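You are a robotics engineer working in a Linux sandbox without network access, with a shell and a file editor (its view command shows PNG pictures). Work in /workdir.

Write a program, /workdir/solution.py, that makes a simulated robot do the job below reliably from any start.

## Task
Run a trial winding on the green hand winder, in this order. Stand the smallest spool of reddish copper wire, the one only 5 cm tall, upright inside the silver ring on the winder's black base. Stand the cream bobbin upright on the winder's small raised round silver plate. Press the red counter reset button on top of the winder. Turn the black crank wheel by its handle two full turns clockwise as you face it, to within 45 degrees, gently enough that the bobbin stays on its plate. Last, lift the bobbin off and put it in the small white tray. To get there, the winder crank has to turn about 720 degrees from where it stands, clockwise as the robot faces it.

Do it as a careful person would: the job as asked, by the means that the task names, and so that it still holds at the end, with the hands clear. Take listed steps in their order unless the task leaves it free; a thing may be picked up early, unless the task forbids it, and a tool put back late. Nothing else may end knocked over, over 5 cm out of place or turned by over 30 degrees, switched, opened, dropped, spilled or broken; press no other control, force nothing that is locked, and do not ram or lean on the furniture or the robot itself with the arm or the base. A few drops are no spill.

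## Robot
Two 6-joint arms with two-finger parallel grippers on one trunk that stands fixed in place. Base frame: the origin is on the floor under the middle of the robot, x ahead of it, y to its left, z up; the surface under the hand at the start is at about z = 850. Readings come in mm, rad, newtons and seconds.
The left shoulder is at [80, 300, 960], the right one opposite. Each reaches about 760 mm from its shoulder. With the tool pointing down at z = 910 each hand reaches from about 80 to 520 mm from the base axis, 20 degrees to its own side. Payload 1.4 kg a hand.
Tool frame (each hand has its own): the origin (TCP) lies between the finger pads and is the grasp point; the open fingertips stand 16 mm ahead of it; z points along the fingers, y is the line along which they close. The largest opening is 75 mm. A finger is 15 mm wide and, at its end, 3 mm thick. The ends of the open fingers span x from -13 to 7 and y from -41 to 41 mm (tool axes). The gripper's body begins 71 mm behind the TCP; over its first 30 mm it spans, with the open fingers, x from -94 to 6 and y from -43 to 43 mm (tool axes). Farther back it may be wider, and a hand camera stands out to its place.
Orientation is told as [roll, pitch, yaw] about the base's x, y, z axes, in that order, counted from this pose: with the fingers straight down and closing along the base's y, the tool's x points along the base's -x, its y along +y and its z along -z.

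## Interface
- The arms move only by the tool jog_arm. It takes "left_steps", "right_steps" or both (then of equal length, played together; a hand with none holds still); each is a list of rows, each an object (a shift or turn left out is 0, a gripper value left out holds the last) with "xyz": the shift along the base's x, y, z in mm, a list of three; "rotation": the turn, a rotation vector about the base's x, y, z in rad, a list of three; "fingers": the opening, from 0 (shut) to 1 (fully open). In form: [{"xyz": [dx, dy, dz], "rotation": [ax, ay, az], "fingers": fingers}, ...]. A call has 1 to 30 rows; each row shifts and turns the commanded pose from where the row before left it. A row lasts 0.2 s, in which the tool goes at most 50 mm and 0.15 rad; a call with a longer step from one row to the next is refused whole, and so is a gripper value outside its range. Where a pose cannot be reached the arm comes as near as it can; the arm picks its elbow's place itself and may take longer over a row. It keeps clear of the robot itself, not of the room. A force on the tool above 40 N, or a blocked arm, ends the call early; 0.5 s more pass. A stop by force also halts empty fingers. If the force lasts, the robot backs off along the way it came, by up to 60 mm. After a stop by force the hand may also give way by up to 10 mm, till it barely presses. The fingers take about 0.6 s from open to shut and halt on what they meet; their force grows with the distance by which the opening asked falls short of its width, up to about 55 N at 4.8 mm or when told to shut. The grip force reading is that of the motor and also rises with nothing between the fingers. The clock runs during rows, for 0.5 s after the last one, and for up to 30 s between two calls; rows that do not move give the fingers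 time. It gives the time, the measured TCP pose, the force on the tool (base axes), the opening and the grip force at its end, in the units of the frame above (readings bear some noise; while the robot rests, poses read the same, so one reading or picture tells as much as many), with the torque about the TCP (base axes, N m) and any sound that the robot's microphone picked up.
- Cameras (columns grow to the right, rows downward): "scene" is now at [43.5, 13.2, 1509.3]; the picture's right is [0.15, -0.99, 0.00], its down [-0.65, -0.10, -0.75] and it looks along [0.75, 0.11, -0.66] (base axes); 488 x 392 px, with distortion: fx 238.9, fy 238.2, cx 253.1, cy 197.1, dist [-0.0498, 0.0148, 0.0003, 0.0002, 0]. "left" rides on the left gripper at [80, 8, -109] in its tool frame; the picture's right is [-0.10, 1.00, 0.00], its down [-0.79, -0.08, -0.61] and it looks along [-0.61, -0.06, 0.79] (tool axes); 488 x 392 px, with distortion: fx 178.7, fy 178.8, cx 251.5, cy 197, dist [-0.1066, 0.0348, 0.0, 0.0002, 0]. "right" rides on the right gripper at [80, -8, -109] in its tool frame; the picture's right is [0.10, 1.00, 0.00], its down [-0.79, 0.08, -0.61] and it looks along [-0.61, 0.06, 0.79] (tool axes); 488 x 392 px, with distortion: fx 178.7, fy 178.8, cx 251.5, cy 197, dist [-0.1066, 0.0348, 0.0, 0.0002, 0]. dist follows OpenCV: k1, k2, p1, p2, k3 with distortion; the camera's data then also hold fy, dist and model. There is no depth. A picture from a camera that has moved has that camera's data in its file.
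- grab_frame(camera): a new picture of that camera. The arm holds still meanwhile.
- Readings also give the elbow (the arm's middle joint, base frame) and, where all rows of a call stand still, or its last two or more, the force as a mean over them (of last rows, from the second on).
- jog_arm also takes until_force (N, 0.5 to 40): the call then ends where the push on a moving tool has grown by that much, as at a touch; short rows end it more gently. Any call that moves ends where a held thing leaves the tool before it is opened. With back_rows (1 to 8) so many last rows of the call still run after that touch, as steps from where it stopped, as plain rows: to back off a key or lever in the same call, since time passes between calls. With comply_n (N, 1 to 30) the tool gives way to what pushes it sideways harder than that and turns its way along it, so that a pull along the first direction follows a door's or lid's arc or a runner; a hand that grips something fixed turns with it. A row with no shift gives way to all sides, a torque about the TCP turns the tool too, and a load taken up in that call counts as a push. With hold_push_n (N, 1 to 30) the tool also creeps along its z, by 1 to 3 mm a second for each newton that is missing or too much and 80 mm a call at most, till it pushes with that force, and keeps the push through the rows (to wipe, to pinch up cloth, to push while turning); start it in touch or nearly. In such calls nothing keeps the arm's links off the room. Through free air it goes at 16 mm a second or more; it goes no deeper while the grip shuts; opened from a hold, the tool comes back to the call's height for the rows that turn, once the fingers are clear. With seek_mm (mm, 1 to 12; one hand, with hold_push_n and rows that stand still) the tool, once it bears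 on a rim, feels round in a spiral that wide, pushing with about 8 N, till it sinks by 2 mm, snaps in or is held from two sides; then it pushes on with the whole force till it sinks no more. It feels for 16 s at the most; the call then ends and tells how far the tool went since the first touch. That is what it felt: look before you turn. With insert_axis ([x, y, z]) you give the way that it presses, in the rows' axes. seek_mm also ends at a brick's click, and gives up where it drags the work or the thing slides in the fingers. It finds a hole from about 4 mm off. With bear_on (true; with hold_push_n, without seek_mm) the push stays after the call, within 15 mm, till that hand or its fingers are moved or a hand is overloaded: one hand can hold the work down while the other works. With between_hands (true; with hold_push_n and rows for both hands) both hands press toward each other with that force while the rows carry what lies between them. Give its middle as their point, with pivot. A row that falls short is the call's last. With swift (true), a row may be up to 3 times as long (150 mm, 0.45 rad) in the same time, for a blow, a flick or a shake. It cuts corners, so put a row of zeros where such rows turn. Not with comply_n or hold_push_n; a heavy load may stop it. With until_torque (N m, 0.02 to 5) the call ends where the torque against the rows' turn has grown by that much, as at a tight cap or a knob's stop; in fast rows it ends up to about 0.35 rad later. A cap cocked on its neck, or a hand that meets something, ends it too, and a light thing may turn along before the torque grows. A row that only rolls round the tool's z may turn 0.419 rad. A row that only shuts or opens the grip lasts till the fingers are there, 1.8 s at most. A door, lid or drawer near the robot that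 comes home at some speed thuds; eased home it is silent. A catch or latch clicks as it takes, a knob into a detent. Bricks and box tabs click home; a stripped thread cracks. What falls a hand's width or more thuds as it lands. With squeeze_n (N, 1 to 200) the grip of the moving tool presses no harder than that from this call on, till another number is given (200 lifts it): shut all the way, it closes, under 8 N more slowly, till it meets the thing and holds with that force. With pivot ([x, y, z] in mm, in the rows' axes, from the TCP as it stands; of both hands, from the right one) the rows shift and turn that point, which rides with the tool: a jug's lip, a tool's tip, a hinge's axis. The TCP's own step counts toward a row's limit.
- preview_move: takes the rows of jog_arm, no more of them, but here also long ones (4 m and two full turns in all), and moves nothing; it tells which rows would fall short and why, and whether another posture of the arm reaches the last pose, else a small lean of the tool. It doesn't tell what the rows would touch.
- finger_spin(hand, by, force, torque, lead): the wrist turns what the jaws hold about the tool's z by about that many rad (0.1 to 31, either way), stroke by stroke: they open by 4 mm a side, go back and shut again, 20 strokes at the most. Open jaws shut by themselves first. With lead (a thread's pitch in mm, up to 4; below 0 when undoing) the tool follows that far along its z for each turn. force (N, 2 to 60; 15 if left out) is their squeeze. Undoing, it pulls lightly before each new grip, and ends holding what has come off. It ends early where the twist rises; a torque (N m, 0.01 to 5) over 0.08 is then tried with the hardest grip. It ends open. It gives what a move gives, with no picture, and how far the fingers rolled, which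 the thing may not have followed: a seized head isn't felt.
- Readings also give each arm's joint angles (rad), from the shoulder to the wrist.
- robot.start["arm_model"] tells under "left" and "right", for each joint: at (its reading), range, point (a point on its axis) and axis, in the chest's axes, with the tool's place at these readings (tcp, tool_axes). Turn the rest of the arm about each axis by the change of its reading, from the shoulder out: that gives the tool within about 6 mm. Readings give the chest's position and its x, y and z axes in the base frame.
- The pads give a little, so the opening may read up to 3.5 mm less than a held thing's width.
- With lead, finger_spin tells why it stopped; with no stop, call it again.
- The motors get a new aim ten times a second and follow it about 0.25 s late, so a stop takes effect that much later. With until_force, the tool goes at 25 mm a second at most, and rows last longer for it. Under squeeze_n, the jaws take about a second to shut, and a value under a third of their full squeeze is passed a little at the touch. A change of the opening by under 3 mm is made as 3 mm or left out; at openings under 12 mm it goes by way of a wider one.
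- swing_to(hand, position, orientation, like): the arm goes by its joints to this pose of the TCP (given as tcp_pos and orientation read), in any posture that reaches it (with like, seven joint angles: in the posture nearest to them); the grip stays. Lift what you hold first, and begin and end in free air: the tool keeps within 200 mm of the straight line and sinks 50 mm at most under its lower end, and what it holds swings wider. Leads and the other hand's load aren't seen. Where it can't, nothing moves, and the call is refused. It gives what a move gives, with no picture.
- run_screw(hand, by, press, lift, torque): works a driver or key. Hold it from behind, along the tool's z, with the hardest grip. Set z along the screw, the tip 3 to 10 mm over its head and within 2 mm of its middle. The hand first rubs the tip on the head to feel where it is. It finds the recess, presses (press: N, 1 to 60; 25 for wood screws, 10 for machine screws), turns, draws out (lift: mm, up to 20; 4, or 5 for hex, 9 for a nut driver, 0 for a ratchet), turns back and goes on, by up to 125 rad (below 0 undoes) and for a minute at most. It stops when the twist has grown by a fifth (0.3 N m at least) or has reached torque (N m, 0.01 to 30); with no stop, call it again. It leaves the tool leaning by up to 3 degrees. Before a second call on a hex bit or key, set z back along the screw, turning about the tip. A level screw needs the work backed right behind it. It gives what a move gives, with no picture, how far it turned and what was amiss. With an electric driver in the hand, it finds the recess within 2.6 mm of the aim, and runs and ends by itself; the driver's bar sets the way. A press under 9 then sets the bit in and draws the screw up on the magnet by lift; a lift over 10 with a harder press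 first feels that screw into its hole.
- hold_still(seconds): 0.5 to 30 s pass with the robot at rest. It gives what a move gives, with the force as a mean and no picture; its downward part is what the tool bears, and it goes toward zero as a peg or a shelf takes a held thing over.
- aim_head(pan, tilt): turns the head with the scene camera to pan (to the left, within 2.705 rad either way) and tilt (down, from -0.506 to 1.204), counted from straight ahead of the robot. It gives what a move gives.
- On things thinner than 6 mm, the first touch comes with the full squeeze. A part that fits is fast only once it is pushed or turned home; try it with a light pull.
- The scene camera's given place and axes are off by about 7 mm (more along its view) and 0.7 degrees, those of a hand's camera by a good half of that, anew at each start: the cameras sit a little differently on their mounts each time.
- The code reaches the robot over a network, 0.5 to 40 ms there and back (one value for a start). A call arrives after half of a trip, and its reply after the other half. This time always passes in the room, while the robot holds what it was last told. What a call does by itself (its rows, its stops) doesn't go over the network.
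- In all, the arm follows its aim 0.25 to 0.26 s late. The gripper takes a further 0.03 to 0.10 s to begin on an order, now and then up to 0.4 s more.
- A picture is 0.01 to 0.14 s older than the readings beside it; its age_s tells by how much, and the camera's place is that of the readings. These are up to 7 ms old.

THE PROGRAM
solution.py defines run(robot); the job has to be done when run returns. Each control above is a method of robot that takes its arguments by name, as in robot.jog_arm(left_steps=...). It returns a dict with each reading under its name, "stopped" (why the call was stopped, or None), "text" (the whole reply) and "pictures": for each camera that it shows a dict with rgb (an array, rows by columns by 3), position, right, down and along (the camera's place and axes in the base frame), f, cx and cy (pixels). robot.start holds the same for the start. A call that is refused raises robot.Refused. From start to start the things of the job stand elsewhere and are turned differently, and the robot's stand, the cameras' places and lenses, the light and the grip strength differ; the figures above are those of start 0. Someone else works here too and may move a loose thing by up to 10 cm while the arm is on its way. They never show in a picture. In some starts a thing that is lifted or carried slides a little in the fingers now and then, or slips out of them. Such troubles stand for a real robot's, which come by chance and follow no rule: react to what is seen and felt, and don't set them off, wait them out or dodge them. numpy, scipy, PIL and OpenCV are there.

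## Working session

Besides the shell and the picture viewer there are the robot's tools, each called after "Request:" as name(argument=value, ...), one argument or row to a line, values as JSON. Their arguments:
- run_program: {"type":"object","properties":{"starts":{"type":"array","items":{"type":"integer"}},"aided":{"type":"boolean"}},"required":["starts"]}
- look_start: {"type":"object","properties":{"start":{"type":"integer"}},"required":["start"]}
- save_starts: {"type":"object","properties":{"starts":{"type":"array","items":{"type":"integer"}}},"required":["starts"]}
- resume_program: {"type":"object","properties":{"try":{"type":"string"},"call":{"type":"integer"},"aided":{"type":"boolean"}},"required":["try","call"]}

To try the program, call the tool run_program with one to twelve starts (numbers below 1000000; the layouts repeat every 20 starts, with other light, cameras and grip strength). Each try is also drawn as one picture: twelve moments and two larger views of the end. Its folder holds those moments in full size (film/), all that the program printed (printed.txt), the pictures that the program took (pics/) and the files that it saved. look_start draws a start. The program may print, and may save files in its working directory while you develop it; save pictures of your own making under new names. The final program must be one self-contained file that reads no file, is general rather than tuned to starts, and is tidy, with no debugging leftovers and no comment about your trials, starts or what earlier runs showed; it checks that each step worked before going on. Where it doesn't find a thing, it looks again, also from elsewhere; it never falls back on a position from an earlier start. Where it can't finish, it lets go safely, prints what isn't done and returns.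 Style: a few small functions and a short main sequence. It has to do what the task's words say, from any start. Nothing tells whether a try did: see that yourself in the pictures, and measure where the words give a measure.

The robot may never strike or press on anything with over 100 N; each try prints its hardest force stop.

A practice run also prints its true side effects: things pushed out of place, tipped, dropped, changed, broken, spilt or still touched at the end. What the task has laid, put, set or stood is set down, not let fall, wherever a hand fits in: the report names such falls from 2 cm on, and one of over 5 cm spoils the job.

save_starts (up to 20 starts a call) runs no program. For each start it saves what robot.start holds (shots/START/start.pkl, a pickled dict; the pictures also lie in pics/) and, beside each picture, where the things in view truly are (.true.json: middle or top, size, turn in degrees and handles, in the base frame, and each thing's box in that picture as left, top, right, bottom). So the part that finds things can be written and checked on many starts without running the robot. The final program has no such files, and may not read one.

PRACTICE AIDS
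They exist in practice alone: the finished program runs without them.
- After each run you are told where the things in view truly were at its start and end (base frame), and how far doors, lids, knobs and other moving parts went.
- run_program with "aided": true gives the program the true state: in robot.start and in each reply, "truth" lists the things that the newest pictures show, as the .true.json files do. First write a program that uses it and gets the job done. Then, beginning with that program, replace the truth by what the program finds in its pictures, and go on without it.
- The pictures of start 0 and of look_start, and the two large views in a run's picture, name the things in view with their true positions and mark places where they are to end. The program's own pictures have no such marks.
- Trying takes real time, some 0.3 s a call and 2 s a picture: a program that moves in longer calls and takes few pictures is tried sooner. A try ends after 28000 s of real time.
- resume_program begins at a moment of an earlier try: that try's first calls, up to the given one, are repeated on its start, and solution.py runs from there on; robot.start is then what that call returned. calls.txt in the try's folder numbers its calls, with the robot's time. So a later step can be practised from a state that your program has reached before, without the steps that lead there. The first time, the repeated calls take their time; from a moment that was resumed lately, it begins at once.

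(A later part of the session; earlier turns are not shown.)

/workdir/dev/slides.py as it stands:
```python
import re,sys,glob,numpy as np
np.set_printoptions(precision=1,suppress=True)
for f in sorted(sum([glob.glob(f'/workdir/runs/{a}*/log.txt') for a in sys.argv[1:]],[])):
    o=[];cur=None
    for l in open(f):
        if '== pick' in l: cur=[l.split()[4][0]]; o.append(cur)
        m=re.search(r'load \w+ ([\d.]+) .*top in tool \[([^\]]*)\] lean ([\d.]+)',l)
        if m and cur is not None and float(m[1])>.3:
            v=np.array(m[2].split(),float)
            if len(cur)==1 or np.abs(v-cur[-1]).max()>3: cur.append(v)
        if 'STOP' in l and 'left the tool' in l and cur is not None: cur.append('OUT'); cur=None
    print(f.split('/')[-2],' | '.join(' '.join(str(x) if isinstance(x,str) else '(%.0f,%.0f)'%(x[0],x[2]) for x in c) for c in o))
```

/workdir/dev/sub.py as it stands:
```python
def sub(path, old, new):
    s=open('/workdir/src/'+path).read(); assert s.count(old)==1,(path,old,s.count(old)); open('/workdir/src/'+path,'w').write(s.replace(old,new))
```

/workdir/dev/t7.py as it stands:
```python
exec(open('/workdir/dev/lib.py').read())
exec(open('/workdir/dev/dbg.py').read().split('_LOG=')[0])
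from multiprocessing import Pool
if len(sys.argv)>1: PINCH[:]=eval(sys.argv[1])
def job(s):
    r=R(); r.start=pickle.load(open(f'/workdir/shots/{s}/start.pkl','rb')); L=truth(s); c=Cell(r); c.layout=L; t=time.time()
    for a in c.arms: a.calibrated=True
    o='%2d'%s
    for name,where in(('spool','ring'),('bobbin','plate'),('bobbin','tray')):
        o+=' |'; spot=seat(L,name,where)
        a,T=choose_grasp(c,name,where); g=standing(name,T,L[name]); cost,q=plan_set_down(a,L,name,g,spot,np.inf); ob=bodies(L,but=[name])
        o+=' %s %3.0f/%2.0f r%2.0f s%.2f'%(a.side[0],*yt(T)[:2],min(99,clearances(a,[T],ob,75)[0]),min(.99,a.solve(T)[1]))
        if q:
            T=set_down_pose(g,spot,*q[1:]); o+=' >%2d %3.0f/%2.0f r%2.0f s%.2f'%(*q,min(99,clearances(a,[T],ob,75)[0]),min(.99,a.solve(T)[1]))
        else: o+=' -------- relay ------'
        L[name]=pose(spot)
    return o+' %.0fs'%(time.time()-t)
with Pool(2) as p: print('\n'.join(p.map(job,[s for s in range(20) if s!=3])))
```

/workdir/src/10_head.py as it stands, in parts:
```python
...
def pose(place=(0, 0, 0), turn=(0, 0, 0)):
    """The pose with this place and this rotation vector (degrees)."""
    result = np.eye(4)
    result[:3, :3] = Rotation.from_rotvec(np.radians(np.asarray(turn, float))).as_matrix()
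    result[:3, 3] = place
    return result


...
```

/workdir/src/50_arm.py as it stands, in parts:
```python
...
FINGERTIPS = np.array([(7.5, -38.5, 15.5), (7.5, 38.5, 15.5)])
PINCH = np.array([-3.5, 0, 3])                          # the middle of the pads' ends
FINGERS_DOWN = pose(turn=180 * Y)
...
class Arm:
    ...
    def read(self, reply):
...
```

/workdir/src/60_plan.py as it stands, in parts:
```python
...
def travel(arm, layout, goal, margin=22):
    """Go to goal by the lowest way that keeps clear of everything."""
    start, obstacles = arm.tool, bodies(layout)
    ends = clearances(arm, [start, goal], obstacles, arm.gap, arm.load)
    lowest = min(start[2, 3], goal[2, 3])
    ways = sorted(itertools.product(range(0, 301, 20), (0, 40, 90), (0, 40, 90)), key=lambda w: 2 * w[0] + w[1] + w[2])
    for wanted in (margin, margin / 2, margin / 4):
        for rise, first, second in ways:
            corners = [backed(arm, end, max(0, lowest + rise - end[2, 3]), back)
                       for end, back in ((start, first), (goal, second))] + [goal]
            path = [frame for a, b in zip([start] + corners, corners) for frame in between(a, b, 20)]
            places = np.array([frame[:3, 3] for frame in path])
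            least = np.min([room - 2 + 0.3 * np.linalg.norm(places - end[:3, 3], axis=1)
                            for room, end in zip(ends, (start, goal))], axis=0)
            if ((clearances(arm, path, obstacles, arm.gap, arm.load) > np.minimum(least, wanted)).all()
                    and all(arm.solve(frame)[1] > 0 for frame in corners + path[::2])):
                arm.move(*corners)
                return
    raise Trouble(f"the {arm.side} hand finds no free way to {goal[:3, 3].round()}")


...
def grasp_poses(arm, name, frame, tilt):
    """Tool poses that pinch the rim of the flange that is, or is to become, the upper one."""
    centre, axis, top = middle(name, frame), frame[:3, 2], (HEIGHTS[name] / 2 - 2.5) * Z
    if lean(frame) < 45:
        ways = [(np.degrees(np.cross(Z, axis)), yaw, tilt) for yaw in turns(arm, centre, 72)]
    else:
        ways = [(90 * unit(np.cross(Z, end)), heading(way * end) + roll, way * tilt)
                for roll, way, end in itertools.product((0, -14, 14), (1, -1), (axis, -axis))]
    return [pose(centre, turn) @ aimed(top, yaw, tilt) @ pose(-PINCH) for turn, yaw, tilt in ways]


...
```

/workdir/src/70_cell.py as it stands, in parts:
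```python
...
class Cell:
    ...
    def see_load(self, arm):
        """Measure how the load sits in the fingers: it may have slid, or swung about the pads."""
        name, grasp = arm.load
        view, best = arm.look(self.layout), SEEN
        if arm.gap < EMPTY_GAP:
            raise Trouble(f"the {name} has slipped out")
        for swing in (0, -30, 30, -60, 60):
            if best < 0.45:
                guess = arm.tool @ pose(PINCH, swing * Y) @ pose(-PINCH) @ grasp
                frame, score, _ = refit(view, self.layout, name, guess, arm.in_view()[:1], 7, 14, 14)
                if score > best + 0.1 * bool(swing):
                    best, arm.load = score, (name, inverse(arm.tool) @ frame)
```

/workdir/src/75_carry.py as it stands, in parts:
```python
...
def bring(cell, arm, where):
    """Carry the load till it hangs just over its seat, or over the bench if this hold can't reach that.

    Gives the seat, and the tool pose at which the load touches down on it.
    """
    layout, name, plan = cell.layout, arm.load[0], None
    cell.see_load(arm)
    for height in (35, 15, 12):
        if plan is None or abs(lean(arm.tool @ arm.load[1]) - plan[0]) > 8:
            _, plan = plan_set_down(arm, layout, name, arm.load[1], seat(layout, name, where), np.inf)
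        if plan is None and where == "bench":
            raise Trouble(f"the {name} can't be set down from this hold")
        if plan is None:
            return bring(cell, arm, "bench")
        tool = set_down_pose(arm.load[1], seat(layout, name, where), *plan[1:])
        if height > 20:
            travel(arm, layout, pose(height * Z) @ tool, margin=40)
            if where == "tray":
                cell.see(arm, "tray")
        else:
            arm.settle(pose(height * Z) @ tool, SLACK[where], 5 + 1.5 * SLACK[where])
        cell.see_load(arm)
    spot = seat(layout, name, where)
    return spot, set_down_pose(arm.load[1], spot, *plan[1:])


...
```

View /workdir/dev/a.png

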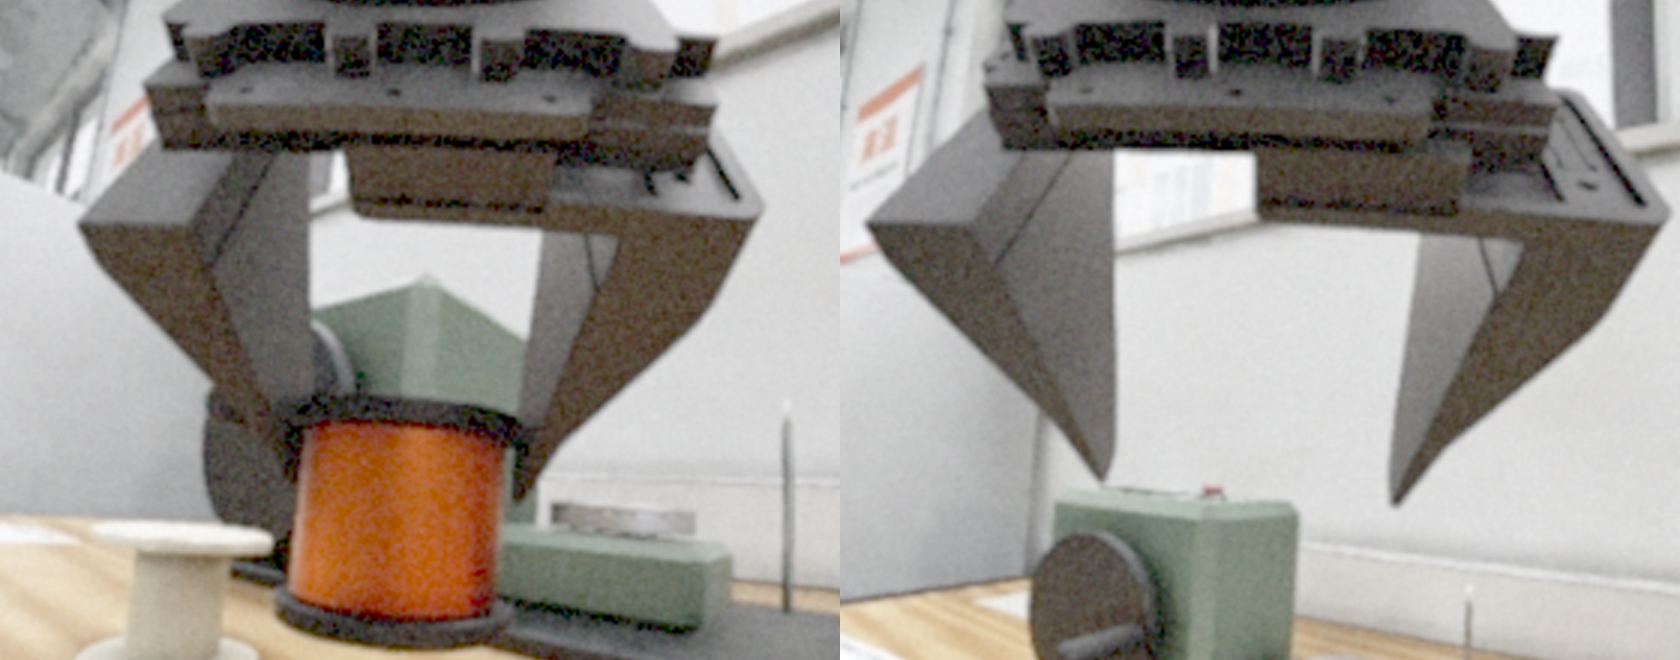

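```bash
cd /workdir; cat > dev/e1.py <<'E'
exec(open('/workdir/dev/sub.py').read())
sub('50_arm.py','''PINCH = np.array([-3.5, 0, 3])                          # the middle of the pads' ends''',
'''PINCH = {"spool": np.array([-10, 0, -4]), "bobbin": np.array([-7, 0, -1])}   # where the pads meet a flange''')
sub('60_plan.py','@ pose(-PINCH) for','@ pose(-PINCH[name]) for')
sub('70_cell.py','pose(PINCH, swing * Y) @ pose(-PINCH) @ grasp','pose(PINCH[name], swing * Y) @ pose(-PINCH[name]) @ grasp')
sub('60_plan.py','range(0, 301, 20)','[0, 10, 20, 30, *range(40, 301, 20)]')
sub('75_carry.py','pose(height * Z) @ tool, margin=40)','pose(height * Z) @ tool, margin=30)')
E
python3 dev/e1.py; python3 dev/t7.py; dev/build.sh dev/dbg.py
```

```text
 0 | r  10/52 r15 s0.84 > 0   5/52 r10 s0.48 | r   8/55 r13 s0.99 >12  19/67 r23 s0.43 | r  19/70 r18 s0.45 > 9  -9/61 r10 s0.30 9s
 1 | r   0/55 r15 s0.50 > 0   1/55 r10 s0.99 | r   1/52 r13 s0.57 > 0  16/52 r16 s0.69 | r  16/58 r17 s0.67 > 3 -20/55 r16 s0.31 3s
 2 | r   4/55 r 7 s0.52 > 0  14/55 r10 s0.39 | l -30/55 r13 s0.99 >21   2/76 r20 s0.41 | l  -6/76 r 8 s0.37 >15 -43/61 r12 s0.55 17s
 4 | r   6/55 r15 s0.50 > 0  10/55 r10 s0.94 | r  64/55 r13 s0.89 > 0  24/55 r17 s0.45 | r  24/61 r17 s0.43 > 3 -23/58 r15 s0.29 5s
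 5 | r  23/55 r15 s0.99 > 0  14/55 r10 s0.40 | r  19/55 r10 s0.54 >24  26/79 r20 s0.47 | l  -6/76 r 8 s0.37 >15 -45/61 r12 s0.81 10s
 6 | r  10/55 r15 s0.60 > 0  10/55 r10 s0.93 | r  -1/55 r11 s0.99 > 0  24/55 r17 s0.47 | r  24/61 r17 s0.43 > 3   5/58 r15 s0.33 4s
 7 | r   1/55 r15 s0.38 > 0  15/55 r10 s0.86 | l -39/55 r13 s0.74 > 0 -16/55 r11 s0.39 | l   0/67 r15 s0.51 > 6 -47/61 r 9 s0.98 9s
 8 | r  32/55 r14 s0.93 > 0  10/55 r10 s0.50 | r  35/55 r13 s0.99 >18  23/73 r25 s0.48 | r  23/76 r13 s0.42 >15 -24/61 r12 s0.34 10s
 9 | r   2/55 r 9 s0.32 > 0  10/55 r10 s0.50 | r  28/55 r13 s0.41 >18  23/73 r25 s0.48 | r  23/76 r13 s0.42 >15  43/61 r10 s0.75 14s
10 | r  -3/55 r15 s0.48 > 0  15/55 r10 s0.86 | l -36/55 r13 s0.83 > 9   0/64 r15 s0.46 | l   0/67 r15 s0.51 > 6 -43/61 r 9 s0.99 9s
11 | r  24/43 r10 s0.94 > 0  10/43 r10 s0.55 | r  16/55 r13 s0.99 > 0  32/55 r17 s0.44 | r  24/61 r17 s0.43 > 3  -9/58 r12 s0.30 4s
12 | r  19/55 r15 s0.74 > 0  10/55 r10 s0.92 | r  69/55 r10 s0.99 > 0  24/55 r17 s0.48 | r  24/61 r17 s0.43 > 3  66/58 r15 s0.32 4s
13 | r  -1/55 r15 s0.42 > 0  27/55 r10 s0.73 | l -36/55 r13 s0.67 > 0   4/55 r11 s0.55 | l  -4/61 r11 s0.59 > 3 -48/58 r 9 s0.99 10s
14 | r -15/55 r15 s0.72 > 0   6/55 r10 s0.98 | r  33/55 r13 s0.73 > 0  20/55 r17 s0.63 | r  20/61 r17 s0.63 > 3 -36/58 r15 s0.31 3s
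15 | r  -2/55 r 9 s0.82 > 0   5/55 r10 s0.59 | r  25/55 r13 s0.69 >12  19/67 r23 s0.44 | r  19/70 r18 s0.45 > 9 -42/61 r10 s0.31 9s
16 | r  34/55 r15 s0.99 > 0  14/55 r10 s0.41 | r  41/55 r11 s0.90 >24  26/79 r20 s0.47 | l  -6/76 r 8 s0.37 >15  10/61 r12 s0.34 14s
17 | r  17/52 r21 s0.31 > 0  15/52 r10 s0.77 | l -36/55 r13 s0.33 > 9   0/64 r15 s0.46 | l   0/67 r15 s0.51 > 6 -47/61 r 9 s0.44 9s
18 | r -10/58 r 8 s0.41 > 6 -14/64 r 8 s0.41 | r  20/55 r 8 s0.99 >18  23/73 r25 s0.48 | r  23/76 r13 s0.42 >15 -40/61 r11 s0.81 17s
19 | r -16/52 r11 s0.71 > 0  15/52 r10 s0.77 | l -45/58 r 6 s0.49 > 0  -8/58 r10 s0.54 | l   0/67 r15 s0.51 > 6 -98/61 r 9 s0.55 9s
1538 solution.py
```

Request:
run_program(
  starts=[56,57,58,59,60,62,65,74],
  aided=true,
)

```text
start 56: the program ran to its end; ended at 783 s after 333 calls; force stops 12, the hardest at 40 N; side effects: none; picture: runs/027_start56/film.png
truly, at the start (base frame, mm): copper wire spool middle [539.0, 23.0, 875.0], turned -157.0 degrees; spool stand top [740.0, -135.0, 862.0], turned -90.0 degrees; coil bobbin middle [530.0, 108.0, 872.0], turned 98.0 degrees; winder plate top [730.0, 30.0, 912.0], turned -90.0 degrees; winder crank middle [622.0, 194.0, 945.0], turned to 0.0 degrees (shut 0.0, open 360.0); counting tray middle [392.0, 111.0, 867.0], turned -90.0 degrees; winding card middle [510.0, 510.0, 850.0], its own corners [[400.0, 576.0, 850.0], [410.0, 429.0, 850.0], [620.0, 444.0, 850.0], [610.0, 591.0, 850.0]], 100% lying open; damp stator middle [550.0, -578.0, 886.0], turned -90.0 degrees; bobbins drawer middle [549.0, -650.0, 708.0], slid to 0.0 (shut 0.0, open 390.0); winding spindle middle [730.0, 30.0, 908.0], turned to 0.0 degrees (shut 0.0, open 360.0)
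truly, at the end (base frame, mm): copper wire spool middle [741.0, -136.0, 887.0], turned -177.0 degrees; spool stand top [740.0, -135.0, 862.0], turned -90.0 degrees; coil bobbin middle [725.0, 30.0, 934.0], turned 62.0 degrees; winder plate top [730.0, 30.0, 912.0], turned -113.0 degrees; winder crank middle [622.0, 194.0, 945.0], turned to 717.2 degrees (shut 0.0, open 360.0); counting tray middle [392.0, 111.0, 867.0], turned -90.0 degrees; winding card middle [510.0, 510.0, 850.0], its own corners [[400.0, 576.0, 850.0], [410.0, 429.0, 850.0], [620.0, 444.0, 850.0], [610.0, 591.0, 850.0]], 100% lying open; damp stator middle [550.0, -578.0, 886.0], turned -90.0 degrees; stator middle [550.0, -728.0, 886.0], turned -90.0 degrees; bobbins drawer middle [549.0, -650.0, 708.0], slid to 0.0 (shut 0.0, open 390.0)
truly, parts that move: winder crank turns from 0 (shut) to 360 (open) degrees: 0 at the start, 0 to 717.2 on the way, 717.2 at the end; bobbins drawer slides from 0 (shut) to 390 (open) mm: 0 at the start, 0 to 0 on the way, 0 at the end; winding spindle turns from 0 (shut) to 360 (open) degrees: 0 at the start, -0.2 to 5737.4 on the way, 5737.4 at the end; counter reset button slides from 0 (shut) to 4 (open) mm: -0 at the start, -0 to 0.7 on the way, -0 at the end
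Trouble: stopped in row 22 (left hand): the force on the tool passed its limit at 40 N (the readings are from after the stop); the commanded pose is now the measured one
Trouble: stopped in row 19 (left hand): the force on the tool passed its limit at 40 N (the readings are from after the stop); the commanded pose is now the measured one
Trouble: stopped in row 20 (left hand): the force on the tool passed its limit at 40 N (the readings are from after the stop); the commanded pose is now the measured one
Trouble: stopped in row 22 (left hand): the force on the tool passed its limit at 40 N (the readings are from after the stop); the commanded pose is now the measured one
Trouble: stopped in row 19 (left hand): the force on the tool passed its limit at 40 N (the readings are from after the stop); the commanded pose is now the measured one
Trouble: stopped in row 21 (left hand): the force on the tool passed its limit at 40 N (the readings are from after the stop); the commanded pose is now the measured one
Trouble: stopped in row 21 (left hand): the force on the tool passed its limit at 40 N (the readings are from after the stop); the commanded pose is now the measured one
Trouble: stopped in row 19 (left hand): the force on the tool passed its limit at 40 N (the readings are from after the stop); the commanded pose is now the measured one
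Trouble: stopped in row 19 (left hand): the force on the tool passed its limit at 40 N (the readings are from after the stop); the commanded pose is now the measured one
Trouble: stopped in row 19 (left hand): the force on the tool passed its limit at 40 N (the readings are from after the stop); the commanded pose is now the measured one
Trouble: stopped in row 19 (left hand): the force on the tool passed its limit at 40 N (the readings are from after the stop); the commanded pose is now the measured one
Trouble: stopped in row 19 (left hand): the force on the tool passed its limit at 40 N (the readings are from after the stop); the commanded pose is now the measured one
Not done: put the bobbin in the tray

start 57: the program ran to its end; ended at 470 s after 259 calls; force stops 0; side effects: none; picture: runs/027_start57/film.png
truly, at the start (base frame, mm): copper wire spool middle [448.0, -180.0, 875.0], turned -105.0 degrees; spool stand top [690.0, -135.0, 862.0], turned -90.0 degrees; coil bobbin middle [434.0, 104.0, 872.0], turned -70.0 degrees; winder plate top [680.0, 30.0, 912.0], turned -90.0 degrees; counter reset button middle [650.0, 145.0, 1047.0], slid to -0.0 (shut 0.0, open 4.0); winder crank middle [572.0, 194.0, 945.0], turned to 0.0 degrees (shut 0.0, open 360.0); counting tray middle [377.0, -42.0, 867.0], turned -141.0 degrees; winding card middle [460.0, 510.0, 850.0], its own corners [[350.0, 576.0, 850.0], [360.0, 429.0, 850.0], [570.0, 444.0, 850.0], [560.0, 591.0, 850.0]], 100% lying open; damp stator middle [500.0, -606.0, 886.0], turned -90.0 degrees; winding spindle middle [680.0, 30.0, 908.0], turned to 0.0 degrees (shut 0.0, open 360.0); bobbins drawer middle [499.0, -650.0, 708.0], slid to 0.0 (shut 0.0, open 390.0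)
truly, at the end (base frame, mm): copper wire spool middle [692.0, -134.0, 887.0], turned -111.0 degrees; spool stand top [690.0, -135.0, 862.0], turned -90.0 degrees; coil bobbin middle [383.0, -44.0, 877.0], turned -130.0 degrees; winder plate top [680.0, 30.0, 912.0], turned -102.0 degrees; counter reset button middle [650.0, 145.0, 1047.0], slid to -0.0 (shut 0.0, open 4.0); winder crank middle [572.0, 194.0, 945.0], turned to 718.5 degrees (shut 0.0, open 360.0); counting tray middle [377.0, -42.0, 867.0], turned -141.0 degrees; winding card middle [460.0, 510.0, 850.0], its own corners [[350.0, 576.0, 850.0], [360.0, 429.0, 850.0], [570.0, 444.0, 850.0], [560.0, 591.0, 850.0]], 100% lying open; damp stator middle [500.0, -606.0, 886.0], turned -90.0 degrees; stator middle [500.0, -756.0, 886.0], turned -90.0 degrees; bobbins drawer middle [499.0, -650.0, 708.0], slid to 0.0 (shut 0.0, open 390.0)
truly, parts that move: counter reset button slides from 0 (shut) to 4 (open) mm: -0 at the start, -0 to 3.5 on the way, -0 at the end; winder crank turns from 0 (shut) to 360 (open) degrees: 0 at the start, 0 to 718.9 on the way, 718.5 at the end; winding spindle turns from 0 (shut) to 360 (open) degrees: 0 at the start, 0 to 5751.3 on the way, 5748.1 at the end; bobbins drawer slides from 0 (shut) to 390 (open) mm: 0 at the start, 0 to 0 on the way, 0 at the end

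start 58: the program ran to its end; ended at 531 s after 282 calls; force stops 0; side effects: none; picture: runs/027_start58/film.png
truly, at the start (base frame, mm): copper wire spool middle [508.0, -376.0, 875.0], turned 112.0 degrees; spool stand top [740.0, -185.0, 862.0], turned -90.0 degrees; coil bobbin middle [597.0, -102.0, 872.0], turned -136.0 degrees; winder plate top [730.0, -20.0, 912.0], turned -90.0 degrees; counter reset button middle [700.0, 95.0, 1047.0], slid to -0.0 (shut 0.0, open 4.0); winder crank middle [622.0, 144.0, 945.0], turned to 0.0 degrees (shut 0.0, open 360.0); counting tray middle [523.0, -231.0, 867.0], turned 21.0 degrees; winding card middle [510.0, 460.0, 850.0], its own corners [[400.0, 526.0, 850.0], [410.0, 379.0, 850.0], [620.0, 394.0, 850.0], [610.0, 541.0, 850.0]], 100% lying open; bobbins drawer middle [549.0, -700.0, 708.0], slid to 0.0 (shut 0.0, open 390.0); damp stator middle [550.0, -840.0, 886.0], turned -90.0 degrees; wedges drawer middle [549.0, -700.0, 573.0], slid to 0.0 (shut 0.0, open 390.0)
truly, at the end (base frame, mm): copper wire spool middle [732.0, -182.0, 887.0], turned 107.0 degrees; spool stand top [740.0, -185.0, 862.0], turned -90.0 degrees; coil bobbin middle [527.0, -241.0, 877.0], turned 161.0 degrees; winder plate top [730.0, -20.0, 912.0], turned -113.0 degrees; winder crank middle [622.0, 144.0, 945.0], turned to 717.1 degrees (shut 0.0, open 360.0); counting tray middle [523.0, -231.0, 867.0], turned 21.0 degrees; winding card middle [510.0, 460.0, 850.0], its own corners [[400.0, 526.0, 850.0], [410.0, 379.0, 850.0], [620.0, 394.0, 850.0], [610.0, 541.0, 850.0]], 100% lying open; damp stator middle [550.0, -840.0, 886.0], turned -90.0 degrees; bobbins drawer middle [549.0, -700.0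, 708.0], slid to 0.0 (shut 0.0, open 390.0)
truly, parts that move: counter reset button slides from 0 (shut) to 4 (open) mm: -0 at the start, -0 to 3.5 on the way, -0 at the end; winder crank turns from 0 (shut) to 360 (open) degrees: 0 at the start, 0 to 717.1 on the way, 717.1 at the end; bobbins drawer slides from 0 (shut) to 390 (open) mm: 0 at the start, 0 to 0 on the way, 0 at the end; wedges drawer slides from 0 (shut) to 390 (open) mm: 0 at the start, 0 to 0 on the way, 0 at the end; winding spindle turns from 0 (shut) to 360 (open) degrees: 0 at the start, 0 to 5736.9 on the way, 5736.9 at the end
Trouble: the right hand can't reach [740. -12. 952.]

start 59: the program ran to its end; ended at 506 s after 280 calls; force stops 0; side effects: none; picture: runs/027_start59/film.png
truly, at the start (base frame, mm): copper wire spool middle [550.0, -301.0, 875.0], turned 176.0 degrees; spool stand top [690.0, -135.0, 862.0], turned -90.0 degrees; coil bobbin middle [394.0, -36.0, 872.0], turned -97.0 degrees; winder plate top [680.0, 30.0, 912.0], turned -90.0 degrees; counter reset button middle [650.0, 145.0, 1047.0], slid to -0.0 (shut 0.0, open 4.0); winder crank middle [572.0, 194.0, 945.0], turned to 0.0 degrees (shut 0.0, open 360.0); counting tray middle [394.0, -238.0, 867.0], turned 127.0 degrees; winding card middle [460.0, 510.0, 850.0], its own corners [[350.0, 576.0, 850.0], [360.0, 429.0, 850.0], [570.0, 444.0, 850.0], [560.0, 591.0, 850.0]], 100% lying open; bobbins drawer middle [499.0, -650.0, 708.0], slid to 0.0 (shut 0.0, open 390.0); damp stator middle [500.0, -762.0, 886.0], turned -90.0 degrees; wedges drawer middle [499.0, -650.0, 573.0], slid to 0.0 (shut 0.0, open 390.0); winding spindle middle [680.0, 30.0, 908.0], turned to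 0.0 degrees (shut 0.0, open 360.0); stator middle [500.0, -912.0, 886.0], turned -90.0 degrees
truly, at the end (base frame, mm): copper wire spool middle [690.0, -133.0, 887.0], turned 170.0 degrees; spool stand top [690.0, -135.0, 862.0], turned -90.0 degrees; coil bobbin middle [398.0, -243.0, 877.0], turned 124.0 degrees; winder plate top [680.0, 30.0, 912.0], turned -121.0 degrees; counter reset button middle [650.0, 145.0, 1047.0], slid to -0.0 (shut 0.0, open 4.0); winder crank middle [572.0, 194.0, 945.0], turned to 716.1 degrees (shut 0.0, open 360.0); counting tray middle [394.0, -238.0, 867.0], turned 127.0 degrees; winding card middle [460.0, 510.0, 850.0], its own corners [[350.0, 576.0, 850.0], [360.0, 429.0, 850.0], [570.0, 444.0, 850.0], [560.0, 591.0, 850.0]], 100% lying open; damp stator middle [500.0, -762.0, 886.0], turned -90.0 degrees; bobbins drawer middle [499.0, -650.0, 708.0], slid to 0.0 (shut 0.0, open 390.0)
truly, parts that move: counter reset button slides from 0 (shut) to 4 (open) mm: -0 at the start, -0 to 3.5 on the way, -0 at the end; winder crank turns from 0 (shut) to 360 (open) degrees: 0 at the start, 0 to 716.1 on the way, 716.1 at the end; bobbins drawer slides from 0 (shut) to 390 (open) mm: 0 at the start, 0 to 0 on the way, 0 at the end; wedges drawer slides from 0 (shut) to 390 (open) mm: 0 at the start, 0 to 0 on the way, 0 at the end; winding spindle turns from 0 (shut) to 360 (open) degrees: 0 at the start, 0 to 5728.7 on the way, 5728.7 at the end
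Trouble: stopped in row 5 (right hand): the held thing left the tool; the commanded pose is now the measured one

start 60: the program ran to its end; ended at 477 s after 270 calls; force stops 0; side effects: none; picture: runs/027_start60/film.png
truly, at the start (base frame, mm): copper wire spool middle [556.0, -139.0, 875.0], turned -79.0 degrees; spool stand top [740.0, -235.0, 862.0], turned -90.0 degrees; coil bobbin middle [526.0, -12.0, 872.0], turned -2.0 degrees; winder plate top [730.0, -70.0, 912.0], turned -90.0 degrees; counter reset button middle [700.0, 45.0, 1047.0], slid to -0.0 (shut 0.0, open 4.0); winder crank middle [622.0, 94.0, 945.0], turned to 0.0 degrees (shut 0.0, open 360.0); counting tray middle [423.0, -143.0, 867.0], turned 88.0 degrees; winding card middle [510.0, 410.0, 850.0], its own corners [[400.0, 476.0, 850.0], [410.0, 329.0, 850.0], [620.0, 344.0, 850.0], [610.0, 491.0, 850.0]], 100% lying open; damp stator middle [550.0, -643.0, 886.0], turned -90.0 degrees; winding spindle middle [730.0, -70.0, 908.0], turned to 0.0 degrees (shut 0.0, open 360.0)
truly, at the end (base frame, mm): copper wire spool middle [741.0, -236.0, 887.0], turned -124.0 degrees; spool stand top [740.0, -235.0, 862.0], turned -90.0 degrees; coil bobbin middle [429.0, -143.0, 877.0], turned -60.0 degrees; winder plate top [730.0, -70.0, 912.0], turned -146.0 degrees; winder crank middle [622.0, 94.0, 946.0], turned to 713.0 degrees (shut 0.0, open 360.0); counting tray middle [423.0, -143.0, 867.0], turned 88.0 degrees; winding card middle [510.0, 410.0, 850.0], its own corners [[400.0, 476.0, 850.0], [410.0, 329.0, 850.0], [620.0, 344.0, 850.0], [610.0, 491.0, 850.0]], 100% lying open; damp stator middle [550.0, -643.0, 886.0], turned -90.0 degrees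; stator middle [550.0, -793.0, 886.0], turned -90.0 degrees
truly, parts that move: counter reset button slides from 0 (shut) to 4 (open) mm: -0 at the start, -0 to -0 on the way, -0 at the end; winder crank turns from 0 (shut) to 360 (open) degrees: 0 at the start, 0 to 713.1 on the way, 713 at the end; winding spindle turns from 0 (shut) to 360 (open) degrees: 0 at the start, -0.1 to 5704.8 on the way, 5704.3 at the end

start 62: the program ran to its end; ended at 483 s after 258 calls; force stops 0; side effects: none; picture: runs/027_start62/film.png
truly, at the start (base frame, mm): copper wire spool middle [527.0, -267.0, 875.0], turned 157.0 degrees; spool stand top [740.0, -135.0, 862.0], turned -90.0 degrees; coil bobbin middle [577.0, 4.0, 872.0], turned 53.0 degrees; winder plate top [730.0, 30.0, 912.0], turned -90.0 degrees; counter reset button middle [700.0, 145.0, 1047.0], slid to -0.0 (shut 0.0, open 4.0); winder crank middle [622.0, 194.0, 945.0], turned to 0.0 degrees (shut 0.0, open 360.0); counting tray middle [406.0, -266.0, 867.0], turned 75.0 degrees; winding card middle [510.0, 510.0, 850.0], its own corners [[400.0, 576.0, 850.0], [410.0, 429.0, 850.0], [620.0, 444.0, 850.0], [610.0, 591.0, 850.0]], 100% lying open; winding spindle middle [730.0, 30.0, 908.0], turned to 0.0 degrees (shut 0.0, open 360.0)
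truly, at the end (base frame, mm): copper wire spool middle [746.0, -133.0, 887.0], turned 166.0 degrees; spool stand top [740.0, -135.0, 862.0], turned -90.0 degrees; coil bobbin middle [410.0, -267.0, 877.0], turned -9.0 degrees; winder plate top [730.0, 30.0, 912.0], turned -114.0 degrees; counter reset button middle [700.0, 145.0, 1047.0], slid to -0.0 (shut 0.0, open 4.0); winder crank middle [622.0, 194.0, 945.0], turned to 717.0 degrees (shut 0.0, open 360.0); counting tray middle [406.0, -266.0, 867.0], turned 75.0 degrees; winding card middle [510.0, 510.0, 850.0], its own corners [[400.0, 576.0, 850.0], [410.0, 429.0, 850.0], [620.0, 444.0, 850.0], [610.0, 591.0, 850.0]], 100% lying open; damp stator middle [550.0, -745.0, 886.0], turned -90.0 degrees; bobbins drawer middle [549.0, -650.0, 708.0], slid to 0.0 (shut 0.0, open 390.0)
truly, parts that move: counter reset button slides from 0 (shut) to 4 (open) mm: -0 at the start, -0 to 3.5 on the way, -0 at the end; winder crank turns from 0 (shut) to 360 (open) degrees: 0 at the start, 0 to 717 on the way, 717 at the end; winding spindle turns from 0 (shut) to 360 (open) degrees: 0 at the start, 0 to 5736.1 on the way, 5736.1 at the end; bobbins drawer slides from 0 (shut) to 390 (open) mm: 0 at the start, 0 to 0 on the way, 0 at the end

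start 65: the program ran to its end; ended at 457 s after 268 calls; force stops 0; side effects: none; picture: runs/027_start65/film.png
truly, at the start (base frame, mm): copper wire spool middle [502.0, 56.0, 875.0], turned 8.0 degrees; spool stand top [740.0, -135.0, 862.0], turned -90.0 degrees; coil bobbin middle [601.0, 75.0, 872.0], turned 133.0 degrees; winder plate top [730.0, 30.0, 912.0], turned -90.0 degrees; winder crank middle [622.0, 194.0, 945.0], turned to 0.0 degrees (shut 0.0, open 360.0); counting tray middle [438.0, -82.0, 867.0], turned -128.0 degrees; winding card middle [510.0, 510.0, 850.0], its own corners [[400.0, 576.0, 850.0], [410.0, 429.0, 850.0], [620.0, 444.0, 850.0], [610.0, 591.0, 850.0]], 100% lying open; damp stator middle [550.0, -566.0, 886.0], turned -90.0 degrees; bobbins drawer middle [549.0, -650.0, 708.0], slid to 0.0 (shut 0.0, open 390.0); winding spindle middle [730.0, 30.0, 908.0], turned to 0.0 degrees (shut 0.0, open 360.0)
truly, at the end (base frame, mm): copper wire spool middle [744.0, -136.0, 887.0], turned 0.0 degrees; spool stand top [740.0, -135.0, 862.0], turned -90.0 degrees; coil bobbin middle [442.0, -79.0, 877.0], turned 24.0 degrees; winder plate top [730.0, 30.0, 912.0], turned -141.0 degrees; winder crank middle [622.0, 194.0, 946.0], turned to 713.6 degrees (shut 0.0, open 360.0); counting tray middle [438.0, -82.0, 867.0], turned -128.0 degrees; winding card middle [510.0, 510.0, 850.0], its own corners [[400.0, 576.0, 850.0], [410.0, 429.0, 850.0], [620.0, 444.0, 850.0], [610.0, 591.0, 850.0]], 100% lying open; damp stator middle [550.0, -566.0, 886.0], turned -90.0 degrees; stator middle [550.0, -716.0, 886.0], turned -90.0 degrees; bobbins drawer middle [549.0, -650.0, 708.0], slid to 0.0 (shut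 0.0, open 390.0)
truly, parts that move: winder crank turns from 0 (shut) to 360 (open) degrees: 0 at the start, 0 to 713.6 on the way, 713.6 at the end; bobbins drawer slides from 0 (shut) to 390 (open) mm: 0 at the start, 0 to 0 on the way, 0 at the end; winding spindle turns from 0 (shut) to 360 (open) degrees: 0 at the start, 0 to 5708.6 on the way, 5708.6 at the end; counter reset button slides from 0 (shut) to 4 (open) mm: -0 at the start, -0 to 3.2 on the way, -0 at the end

start 74: the program ran to its end; ended at 449 s after 261 calls; force stops 0; side effects: none; picture: runs/027_start74/film.png
truly, at the start (base frame, mm): copper wire spool middle [552.0, -436.0, 875.0], turned 116.0 degrees; spool stand top [690.0, -235.0, 862.0], turned -90.0 degrees; coil bobbin middle [493.0, -22.0, 872.0], turned -91.0 degrees; winder plate top [680.0, -70.0, 912.0], turned -90.0 degrees; counter reset button middle [650.0, 45.0, 1047.0], slid to -0.0 (shut 0.0, open 4.0); winder crank middle [572.0, 94.0, 945.0], turned to 0.0 degrees (shut 0.0, open 360.0); counting tray middle [389.0, -233.0, 867.0], turned 34.0 degrees; winding card middle [460.0, 410.0, 850.0], its own corners [[350.0, 476.0, 850.0], [360.0, 329.0, 850.0], [570.0, 344.0, 850.0], [560.0, 491.0, 850.0]], 100% lying open; bobbins drawer middle [499.0, -750.0, 708.0], slid to 0.0 (shut 0.0, open 390.0); damp stator middle [500.0, -832.0, 886.0], turned -90.0 degrees; wedges drawer middle [499.0, -750.0, 573.0], slid to 0.0 (shut 0.0, open 390.0)
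truly, at the end (base frame, mm): copper wire spool middle [692.0, -235.0, 887.0], turned 137.0 degrees; spool stand top [690.0, -235.0, 862.0], turned -90.0 degrees; coil bobbin middle [398.0, -233.0, 877.0], turned 169.0 degrees; winder plate top [680.0, -70.0, 912.0], turned -119.0 degrees; counter reset button middle [650.0, 45.0, 1047.0], slid to -0.0 (shut 0.0, open 4.0); winder crank middle [572.0, 94.0, 945.0], turned to 716.3 degrees (shut 0.0, open 360.0); counting tray middle [389.0, -233.0, 867.0], turned 33.0 degrees; winding card middle [460.0, 410.0, 850.0], its own corners [[350.0, 476.0, 850.0], [360.0, 329.0, 850.0], [570.0, 344.0, 850.0], [560.0, 491.0, 850.0]], 100% lying open; damp stator middle [500.0, -832.0, 886.0], turned -90.0 degrees; bobbins drawer middle [499.0, -750.0, 708.0], slid to 0.0 (shut 0.0, open 390.0)
truly, parts that move: counter reset button slides from 0 (shut) to 4 (open) mm: -0 at the start, -0 to 3.5 on the way, -0 at the end; winder crank turns from 0 (shut) to 360 (open) degrees: 0 at the start, 0 to 716.3 on the way, 716.3 at the end; bobbins drawer slides from 0 (shut) to 390 (open) mm: 0 at the start, 0 to 0 on the way, 0 at the end; wedges drawer slides from 0 (shut) to 390 (open) mm: 0 at the start, 0 to 0 on the way, 0 at the end; winding spindle turns from 0 (shut) to 360 (open) degrees: 0 at the start, 0 to 5730.8 on the way, 5730.8 at the end
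```

```bash
cd /workdir; python3 dev/slides.py 027; grep -h "load spool" runs/027_*/log.txt | awk '{print $5,$8}' | tr '\n' ';' | cut -c1-600
```

```text
027_start56 s (-12,-5) | b (-7,0) | b | b | b | b | b | b | b | b | b | b | b | b
027_start57 s (-11,-2) | b (-12,-0) | b (-8,-3)
027_start58 s (-8,-4) | b (-8,1) | b | b (0,-2)
027_start59 s OUT | s (-12,-3) | b (-10,-1) | b (-4,-4)
027_start60 s (-11,-5) | b (-8,0) | b (-11,-2)
027_start62 s (-12,-2) | b (-6,0) | b (-8,-1)
027_start65 s (-10,-5) | b (-6,-0) | b (-17,-0)
027_start74 s (-12,-4) | b (-6,-1) | b
0.62 55.6;0.68 55.6;0.69 55.6;0.66 55.6;0.72 55.2;0.72 54.6;0.70 54.6;0.68 54.6;0.68 55.2;0.65 55.2;0.61 55.2;0.60 55.2;0.70 54.3;0.69 54.3;0.70 54.3;0.70 54.3;0.61 54.4;0.66 54.4;0.61 54.4;0.58 54.4;0.72 54.6;0.70 54.6;0.67 54.6;0.67 54.6;0.61 55.2;0.69 55.2;0.58 55.2;0.60 55.2;0.71 54.8;0.68 54.8;0.66 54.8;0.66 54.8;
```

```bash
cd /workdir; grep -n -A22 "== deliver bobbin tray" runs/027_start56/log.txt | head -34| cut -c1-190; echo; grep -n -B10 -A3 "Trouble" runs/027_start58/log.txt | cut -c1-170; grep -n "SOUND" runs/027_start{56,60}/log.txt | cut -c1-140;  grep -n -A16 "== set_down right tray" runs/027_start74/log.txt | cut -c1-170
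```

```text
96:[228 408s] == deliver bobbin tray
97-[228 408s] == pick bobbin tray
98-[232 432s] STOP stopped in row 22 (left hand): the force on the tool passed its limit at 40 N (the readings are from after the stop); the commanded pose is now the measured one
99-[232 432s] !! Trouble: stopped in row 22 (left hand): the force on the tool passed its limit at 40 N (the readings are from after the stop); the commanded pose is now the measured one
100-[232 432s] == free_hands
101-[239 449s] head (-0.1, 0.85) True
102-[239 449s]    locate tray True [388.8 113.5 867.6] lean 0 err [-2.6 -0.   0.6] tilt 0 (n239)
103-[239 449s]    locate bobbin True [728.   31.1 933.1] lean 1 err [ 3.9 -0.5 -0.9] tilt 0 (n239)
104-[239 449s] == deliver spool ring
105:[239 449s] == deliver bobbin tray
106-[239 449s] == pick bobbin tray
107-[241 464s] STOP stopped in row 19 (left hand): the force on the tool passed its limit at 40 N (the readings are from after the stop); the commanded pose is now the measured one
108-[241 464s] !! Trouble: stopped in row 19 (left hand): the force on the tool passed its limit at 40 N (the readings are from after the stop); the commanded pose is now the measured one
109-[241 464s] == free_hands
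110-[248 480s] head (-0.1, 0.85) True
111-[248 480s]    locate tray True [388.8 113.5 867.6] lean 0 err [-2.6 -0.   0.6] tilt 0 (n248)
112-[248 480s]    locate bobbin True [728.   31.1 933.1] lean 1 err [ 3.9 -0.5 -0.9] tilt 0 (n248)
113-[248 480s] == deliver spool ring
114:[248 480s] == deliver bobbin tray
115-[248 480s] == pick bobbin tray
116-[250 495s] STOP stopped in row 20 (left hand): the force on the tool passed its limit at 40 N (the readings are from after the stop); the commanded pose is now the measured one
117-[250 495s] !! Trouble: stopped in row 20 (left hand): the force on the tool passed its limit at 40 N (the readings are from after the stop); the commanded pose is now the measured one
118-[250 495s] == free_hands
119-[257 511s] head (-0.1, 0.85) True
120-[257 511s]    locate tray True [388.8 113.5 867.6] lean 0 err [-2.6 -0.   0.6] tilt 0 (n257)
121-[257 511s]    locate bobbin True [728.   31.1 933.1] lean 1 err [ 3.9 -0.5 -0.9] tilt 0 (n257)
122-[257 511s] == deliver spool ring
123:[257 511s] == deliver bobbin tray
124-[257 511s] == pick bobbin tray
125-[259 527s] STOP stopped in row 22 (left hand): the force on the tool passed its limit at 40 N (the readings are from after the stop); the commanded pose is now the measured one
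126-[259 527s] !! Trouble: stopped in row 22 (left hand): the force on the tool passed its limit at 40 N (the readings are from after the stop); the commanded pose is now the measured one
127-[259 527s] == free_hands
128-[266 543s] head (-0.1, 0.85) True
129-[266 543s]    locate tray True [388.8 113.5 867.6] lean 0 err [-2.6 -0.   0.6] tilt 0 (n266)

90-[218 408s]    crank 715.8 {'centre': [622.0, 144.0, 945.0], 'now': 717.1, 'n': 218}
91-[220 410s] look right 0.44 tool [ 600.   -43.6 1013.3] [70.1 61.8  0.7] corr [0.2 0.1 0.1] [-0.   0.1  0.1]
92-[220 410s]    see bobbin 0.43 200 shift [-0.8 -0.2  0.3] lean 0.2 err [ 1.3  1.3 -0.1] tilt 0 (n220)
93-[220 410s] == deliver bobbin tray
94-[220 410s] == pick bobbin tray
95-[224 419s] head (-0.1, 0.85) True
96-[226 420s] look right 0.49 tool [687.2 -21.9 998.4] [15.3 79.9 -0.4] corr [-5.2  2.4 -2.8] [ 0.  -0.9  0.3]
97-[226 420s]    see bobbin 0.46 257 shift [ 0.4 -0.7  0.6] lean 0.7 err [2.5 0.9 0.2] tilt 0 (n226)
98-[232 428s] look right 0.39 tool [734.9 -12.4 962. ] [15.3 78.4 -0.1] corr [-7.6  0.3 -3.2] [-0.4  0.5  0.1]
99-[232 428s]    see bobbin 0.54 270 shift [0.4 0.4 0.2] lean 1.3 err [2.9 1.2 0.3] tilt 0 (n232)
100:[232 428s] !! Trouble: the right hand can't reach [740. -12. 952.]
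101-[232 428s] == free_hands
102-[239 444s] head (-0.1, 0.85) True
103-[239 444s]    locate tray True [ 528.7 -223.4  867.6] lean 0 err [-2.  -0.5  0.6] tilt 0 (n239)
runs/027_start56/log.txt:65:[108 176s] SOUND heard: click 'click'
runs/027_start60/log.txt:61:[110 170s] SOUND heard: click 'click'
101:[237 407s] == set_down right tray
102-[239 408s] look right 0.60 tool [685.1 -70.8 977.2] [20.3 57.9  0.5] corr [ 1.7 -1.3 -0.6] [ 0.5 -0.3  0.3]
103-[239 408s]    load bobbin 0.16 135 gap 53.5 top in tool [-9.2  0.6 -4.7] lean 0.5 err [1.1 0.6 0. ] tilt 0 (n239)
104-[243 421s] look right 0.46 tool [ 398.1 -224.8  934.6] [-35.8  58.6   0.4] corr [1.6 4.  5.5] [-0.  -0.8  0.4]
105-[243 421s]    see tray 0.51 822 shift [-0.6  2.9  1.4] lean 0.5 err [-1.1  3.4  2.2] tilt 0 (n243)
106-[245 422s] look right 0.47 tool [ 391.7 -224.9  933.1] [-36.1  59.   -0. ] corr [-6.4 -0.1 -1.5] [-0.5 -0.1 -0.3]
107-[245 422s]    load bobbin 0.19 177 gap 53.5 top in tool [-9.5  0.5 -4.3] lean 1.6 err [-4.7  0.1 -0.1] tilt 1 (n245)
108-[248 426s] look right 0.57 tool [ 393.4 -227.1  904.6] [-36.5  57.1  -0.2] corr [-2.5  0.9 -1.1] [ 0.2 -0.1 -0.3]
109-[248 426s]    load bobbin 0.09 107 gap 53.5 top in tool [-9.5  0.9 -3.9] lean 1.6 err [-6.9  1.2 -1.8] tilt 1 (n248)
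110-[250 428s] look right 0.59 tool [ 391.2 -226.8  904.6] [-36.7  57.2  -0.3] corr [-2.3  0.3  0. ] [-0.1 -0.  -0.2]
111-[250 428s]    load bobbin 0.06 105 gap 53.5 top in tool [-9.6  0.7 -4. ] lean 1.1 err [-9.2  1.4 -1.6] tilt 1 (n250)
112-[257 437s] look right 0.51 tool [ 367.7 -203.3  946.7] [-37.2  58.    0.8] corr [ 2.6 -1.1  1.8] [-0.5 -0.4 -0.6]
113-[257 437s]    see bobbin 0.69 170 shift [ 1.6  0.4 -5.3] lean 0.9 err [-8.4  3.9 -0.6] tilt 0 (n257)
114-[257 437s] == check_spool
115-[260 444s] look right 0.60 tool [ 626.4 -232.8  980.2] [ 7.9 54.6  0.9] corr [ 5.4 -2.   0.3] [0.7 0.9 1.3]
116-[260 444s]    see spool 0.48 147 shift [2.1 0.2 0. ] lean 0.3 err [ 2.4  0.1 -0.1] tilt 0 (n260)
117-[260 444s] == deliver spool ring
```

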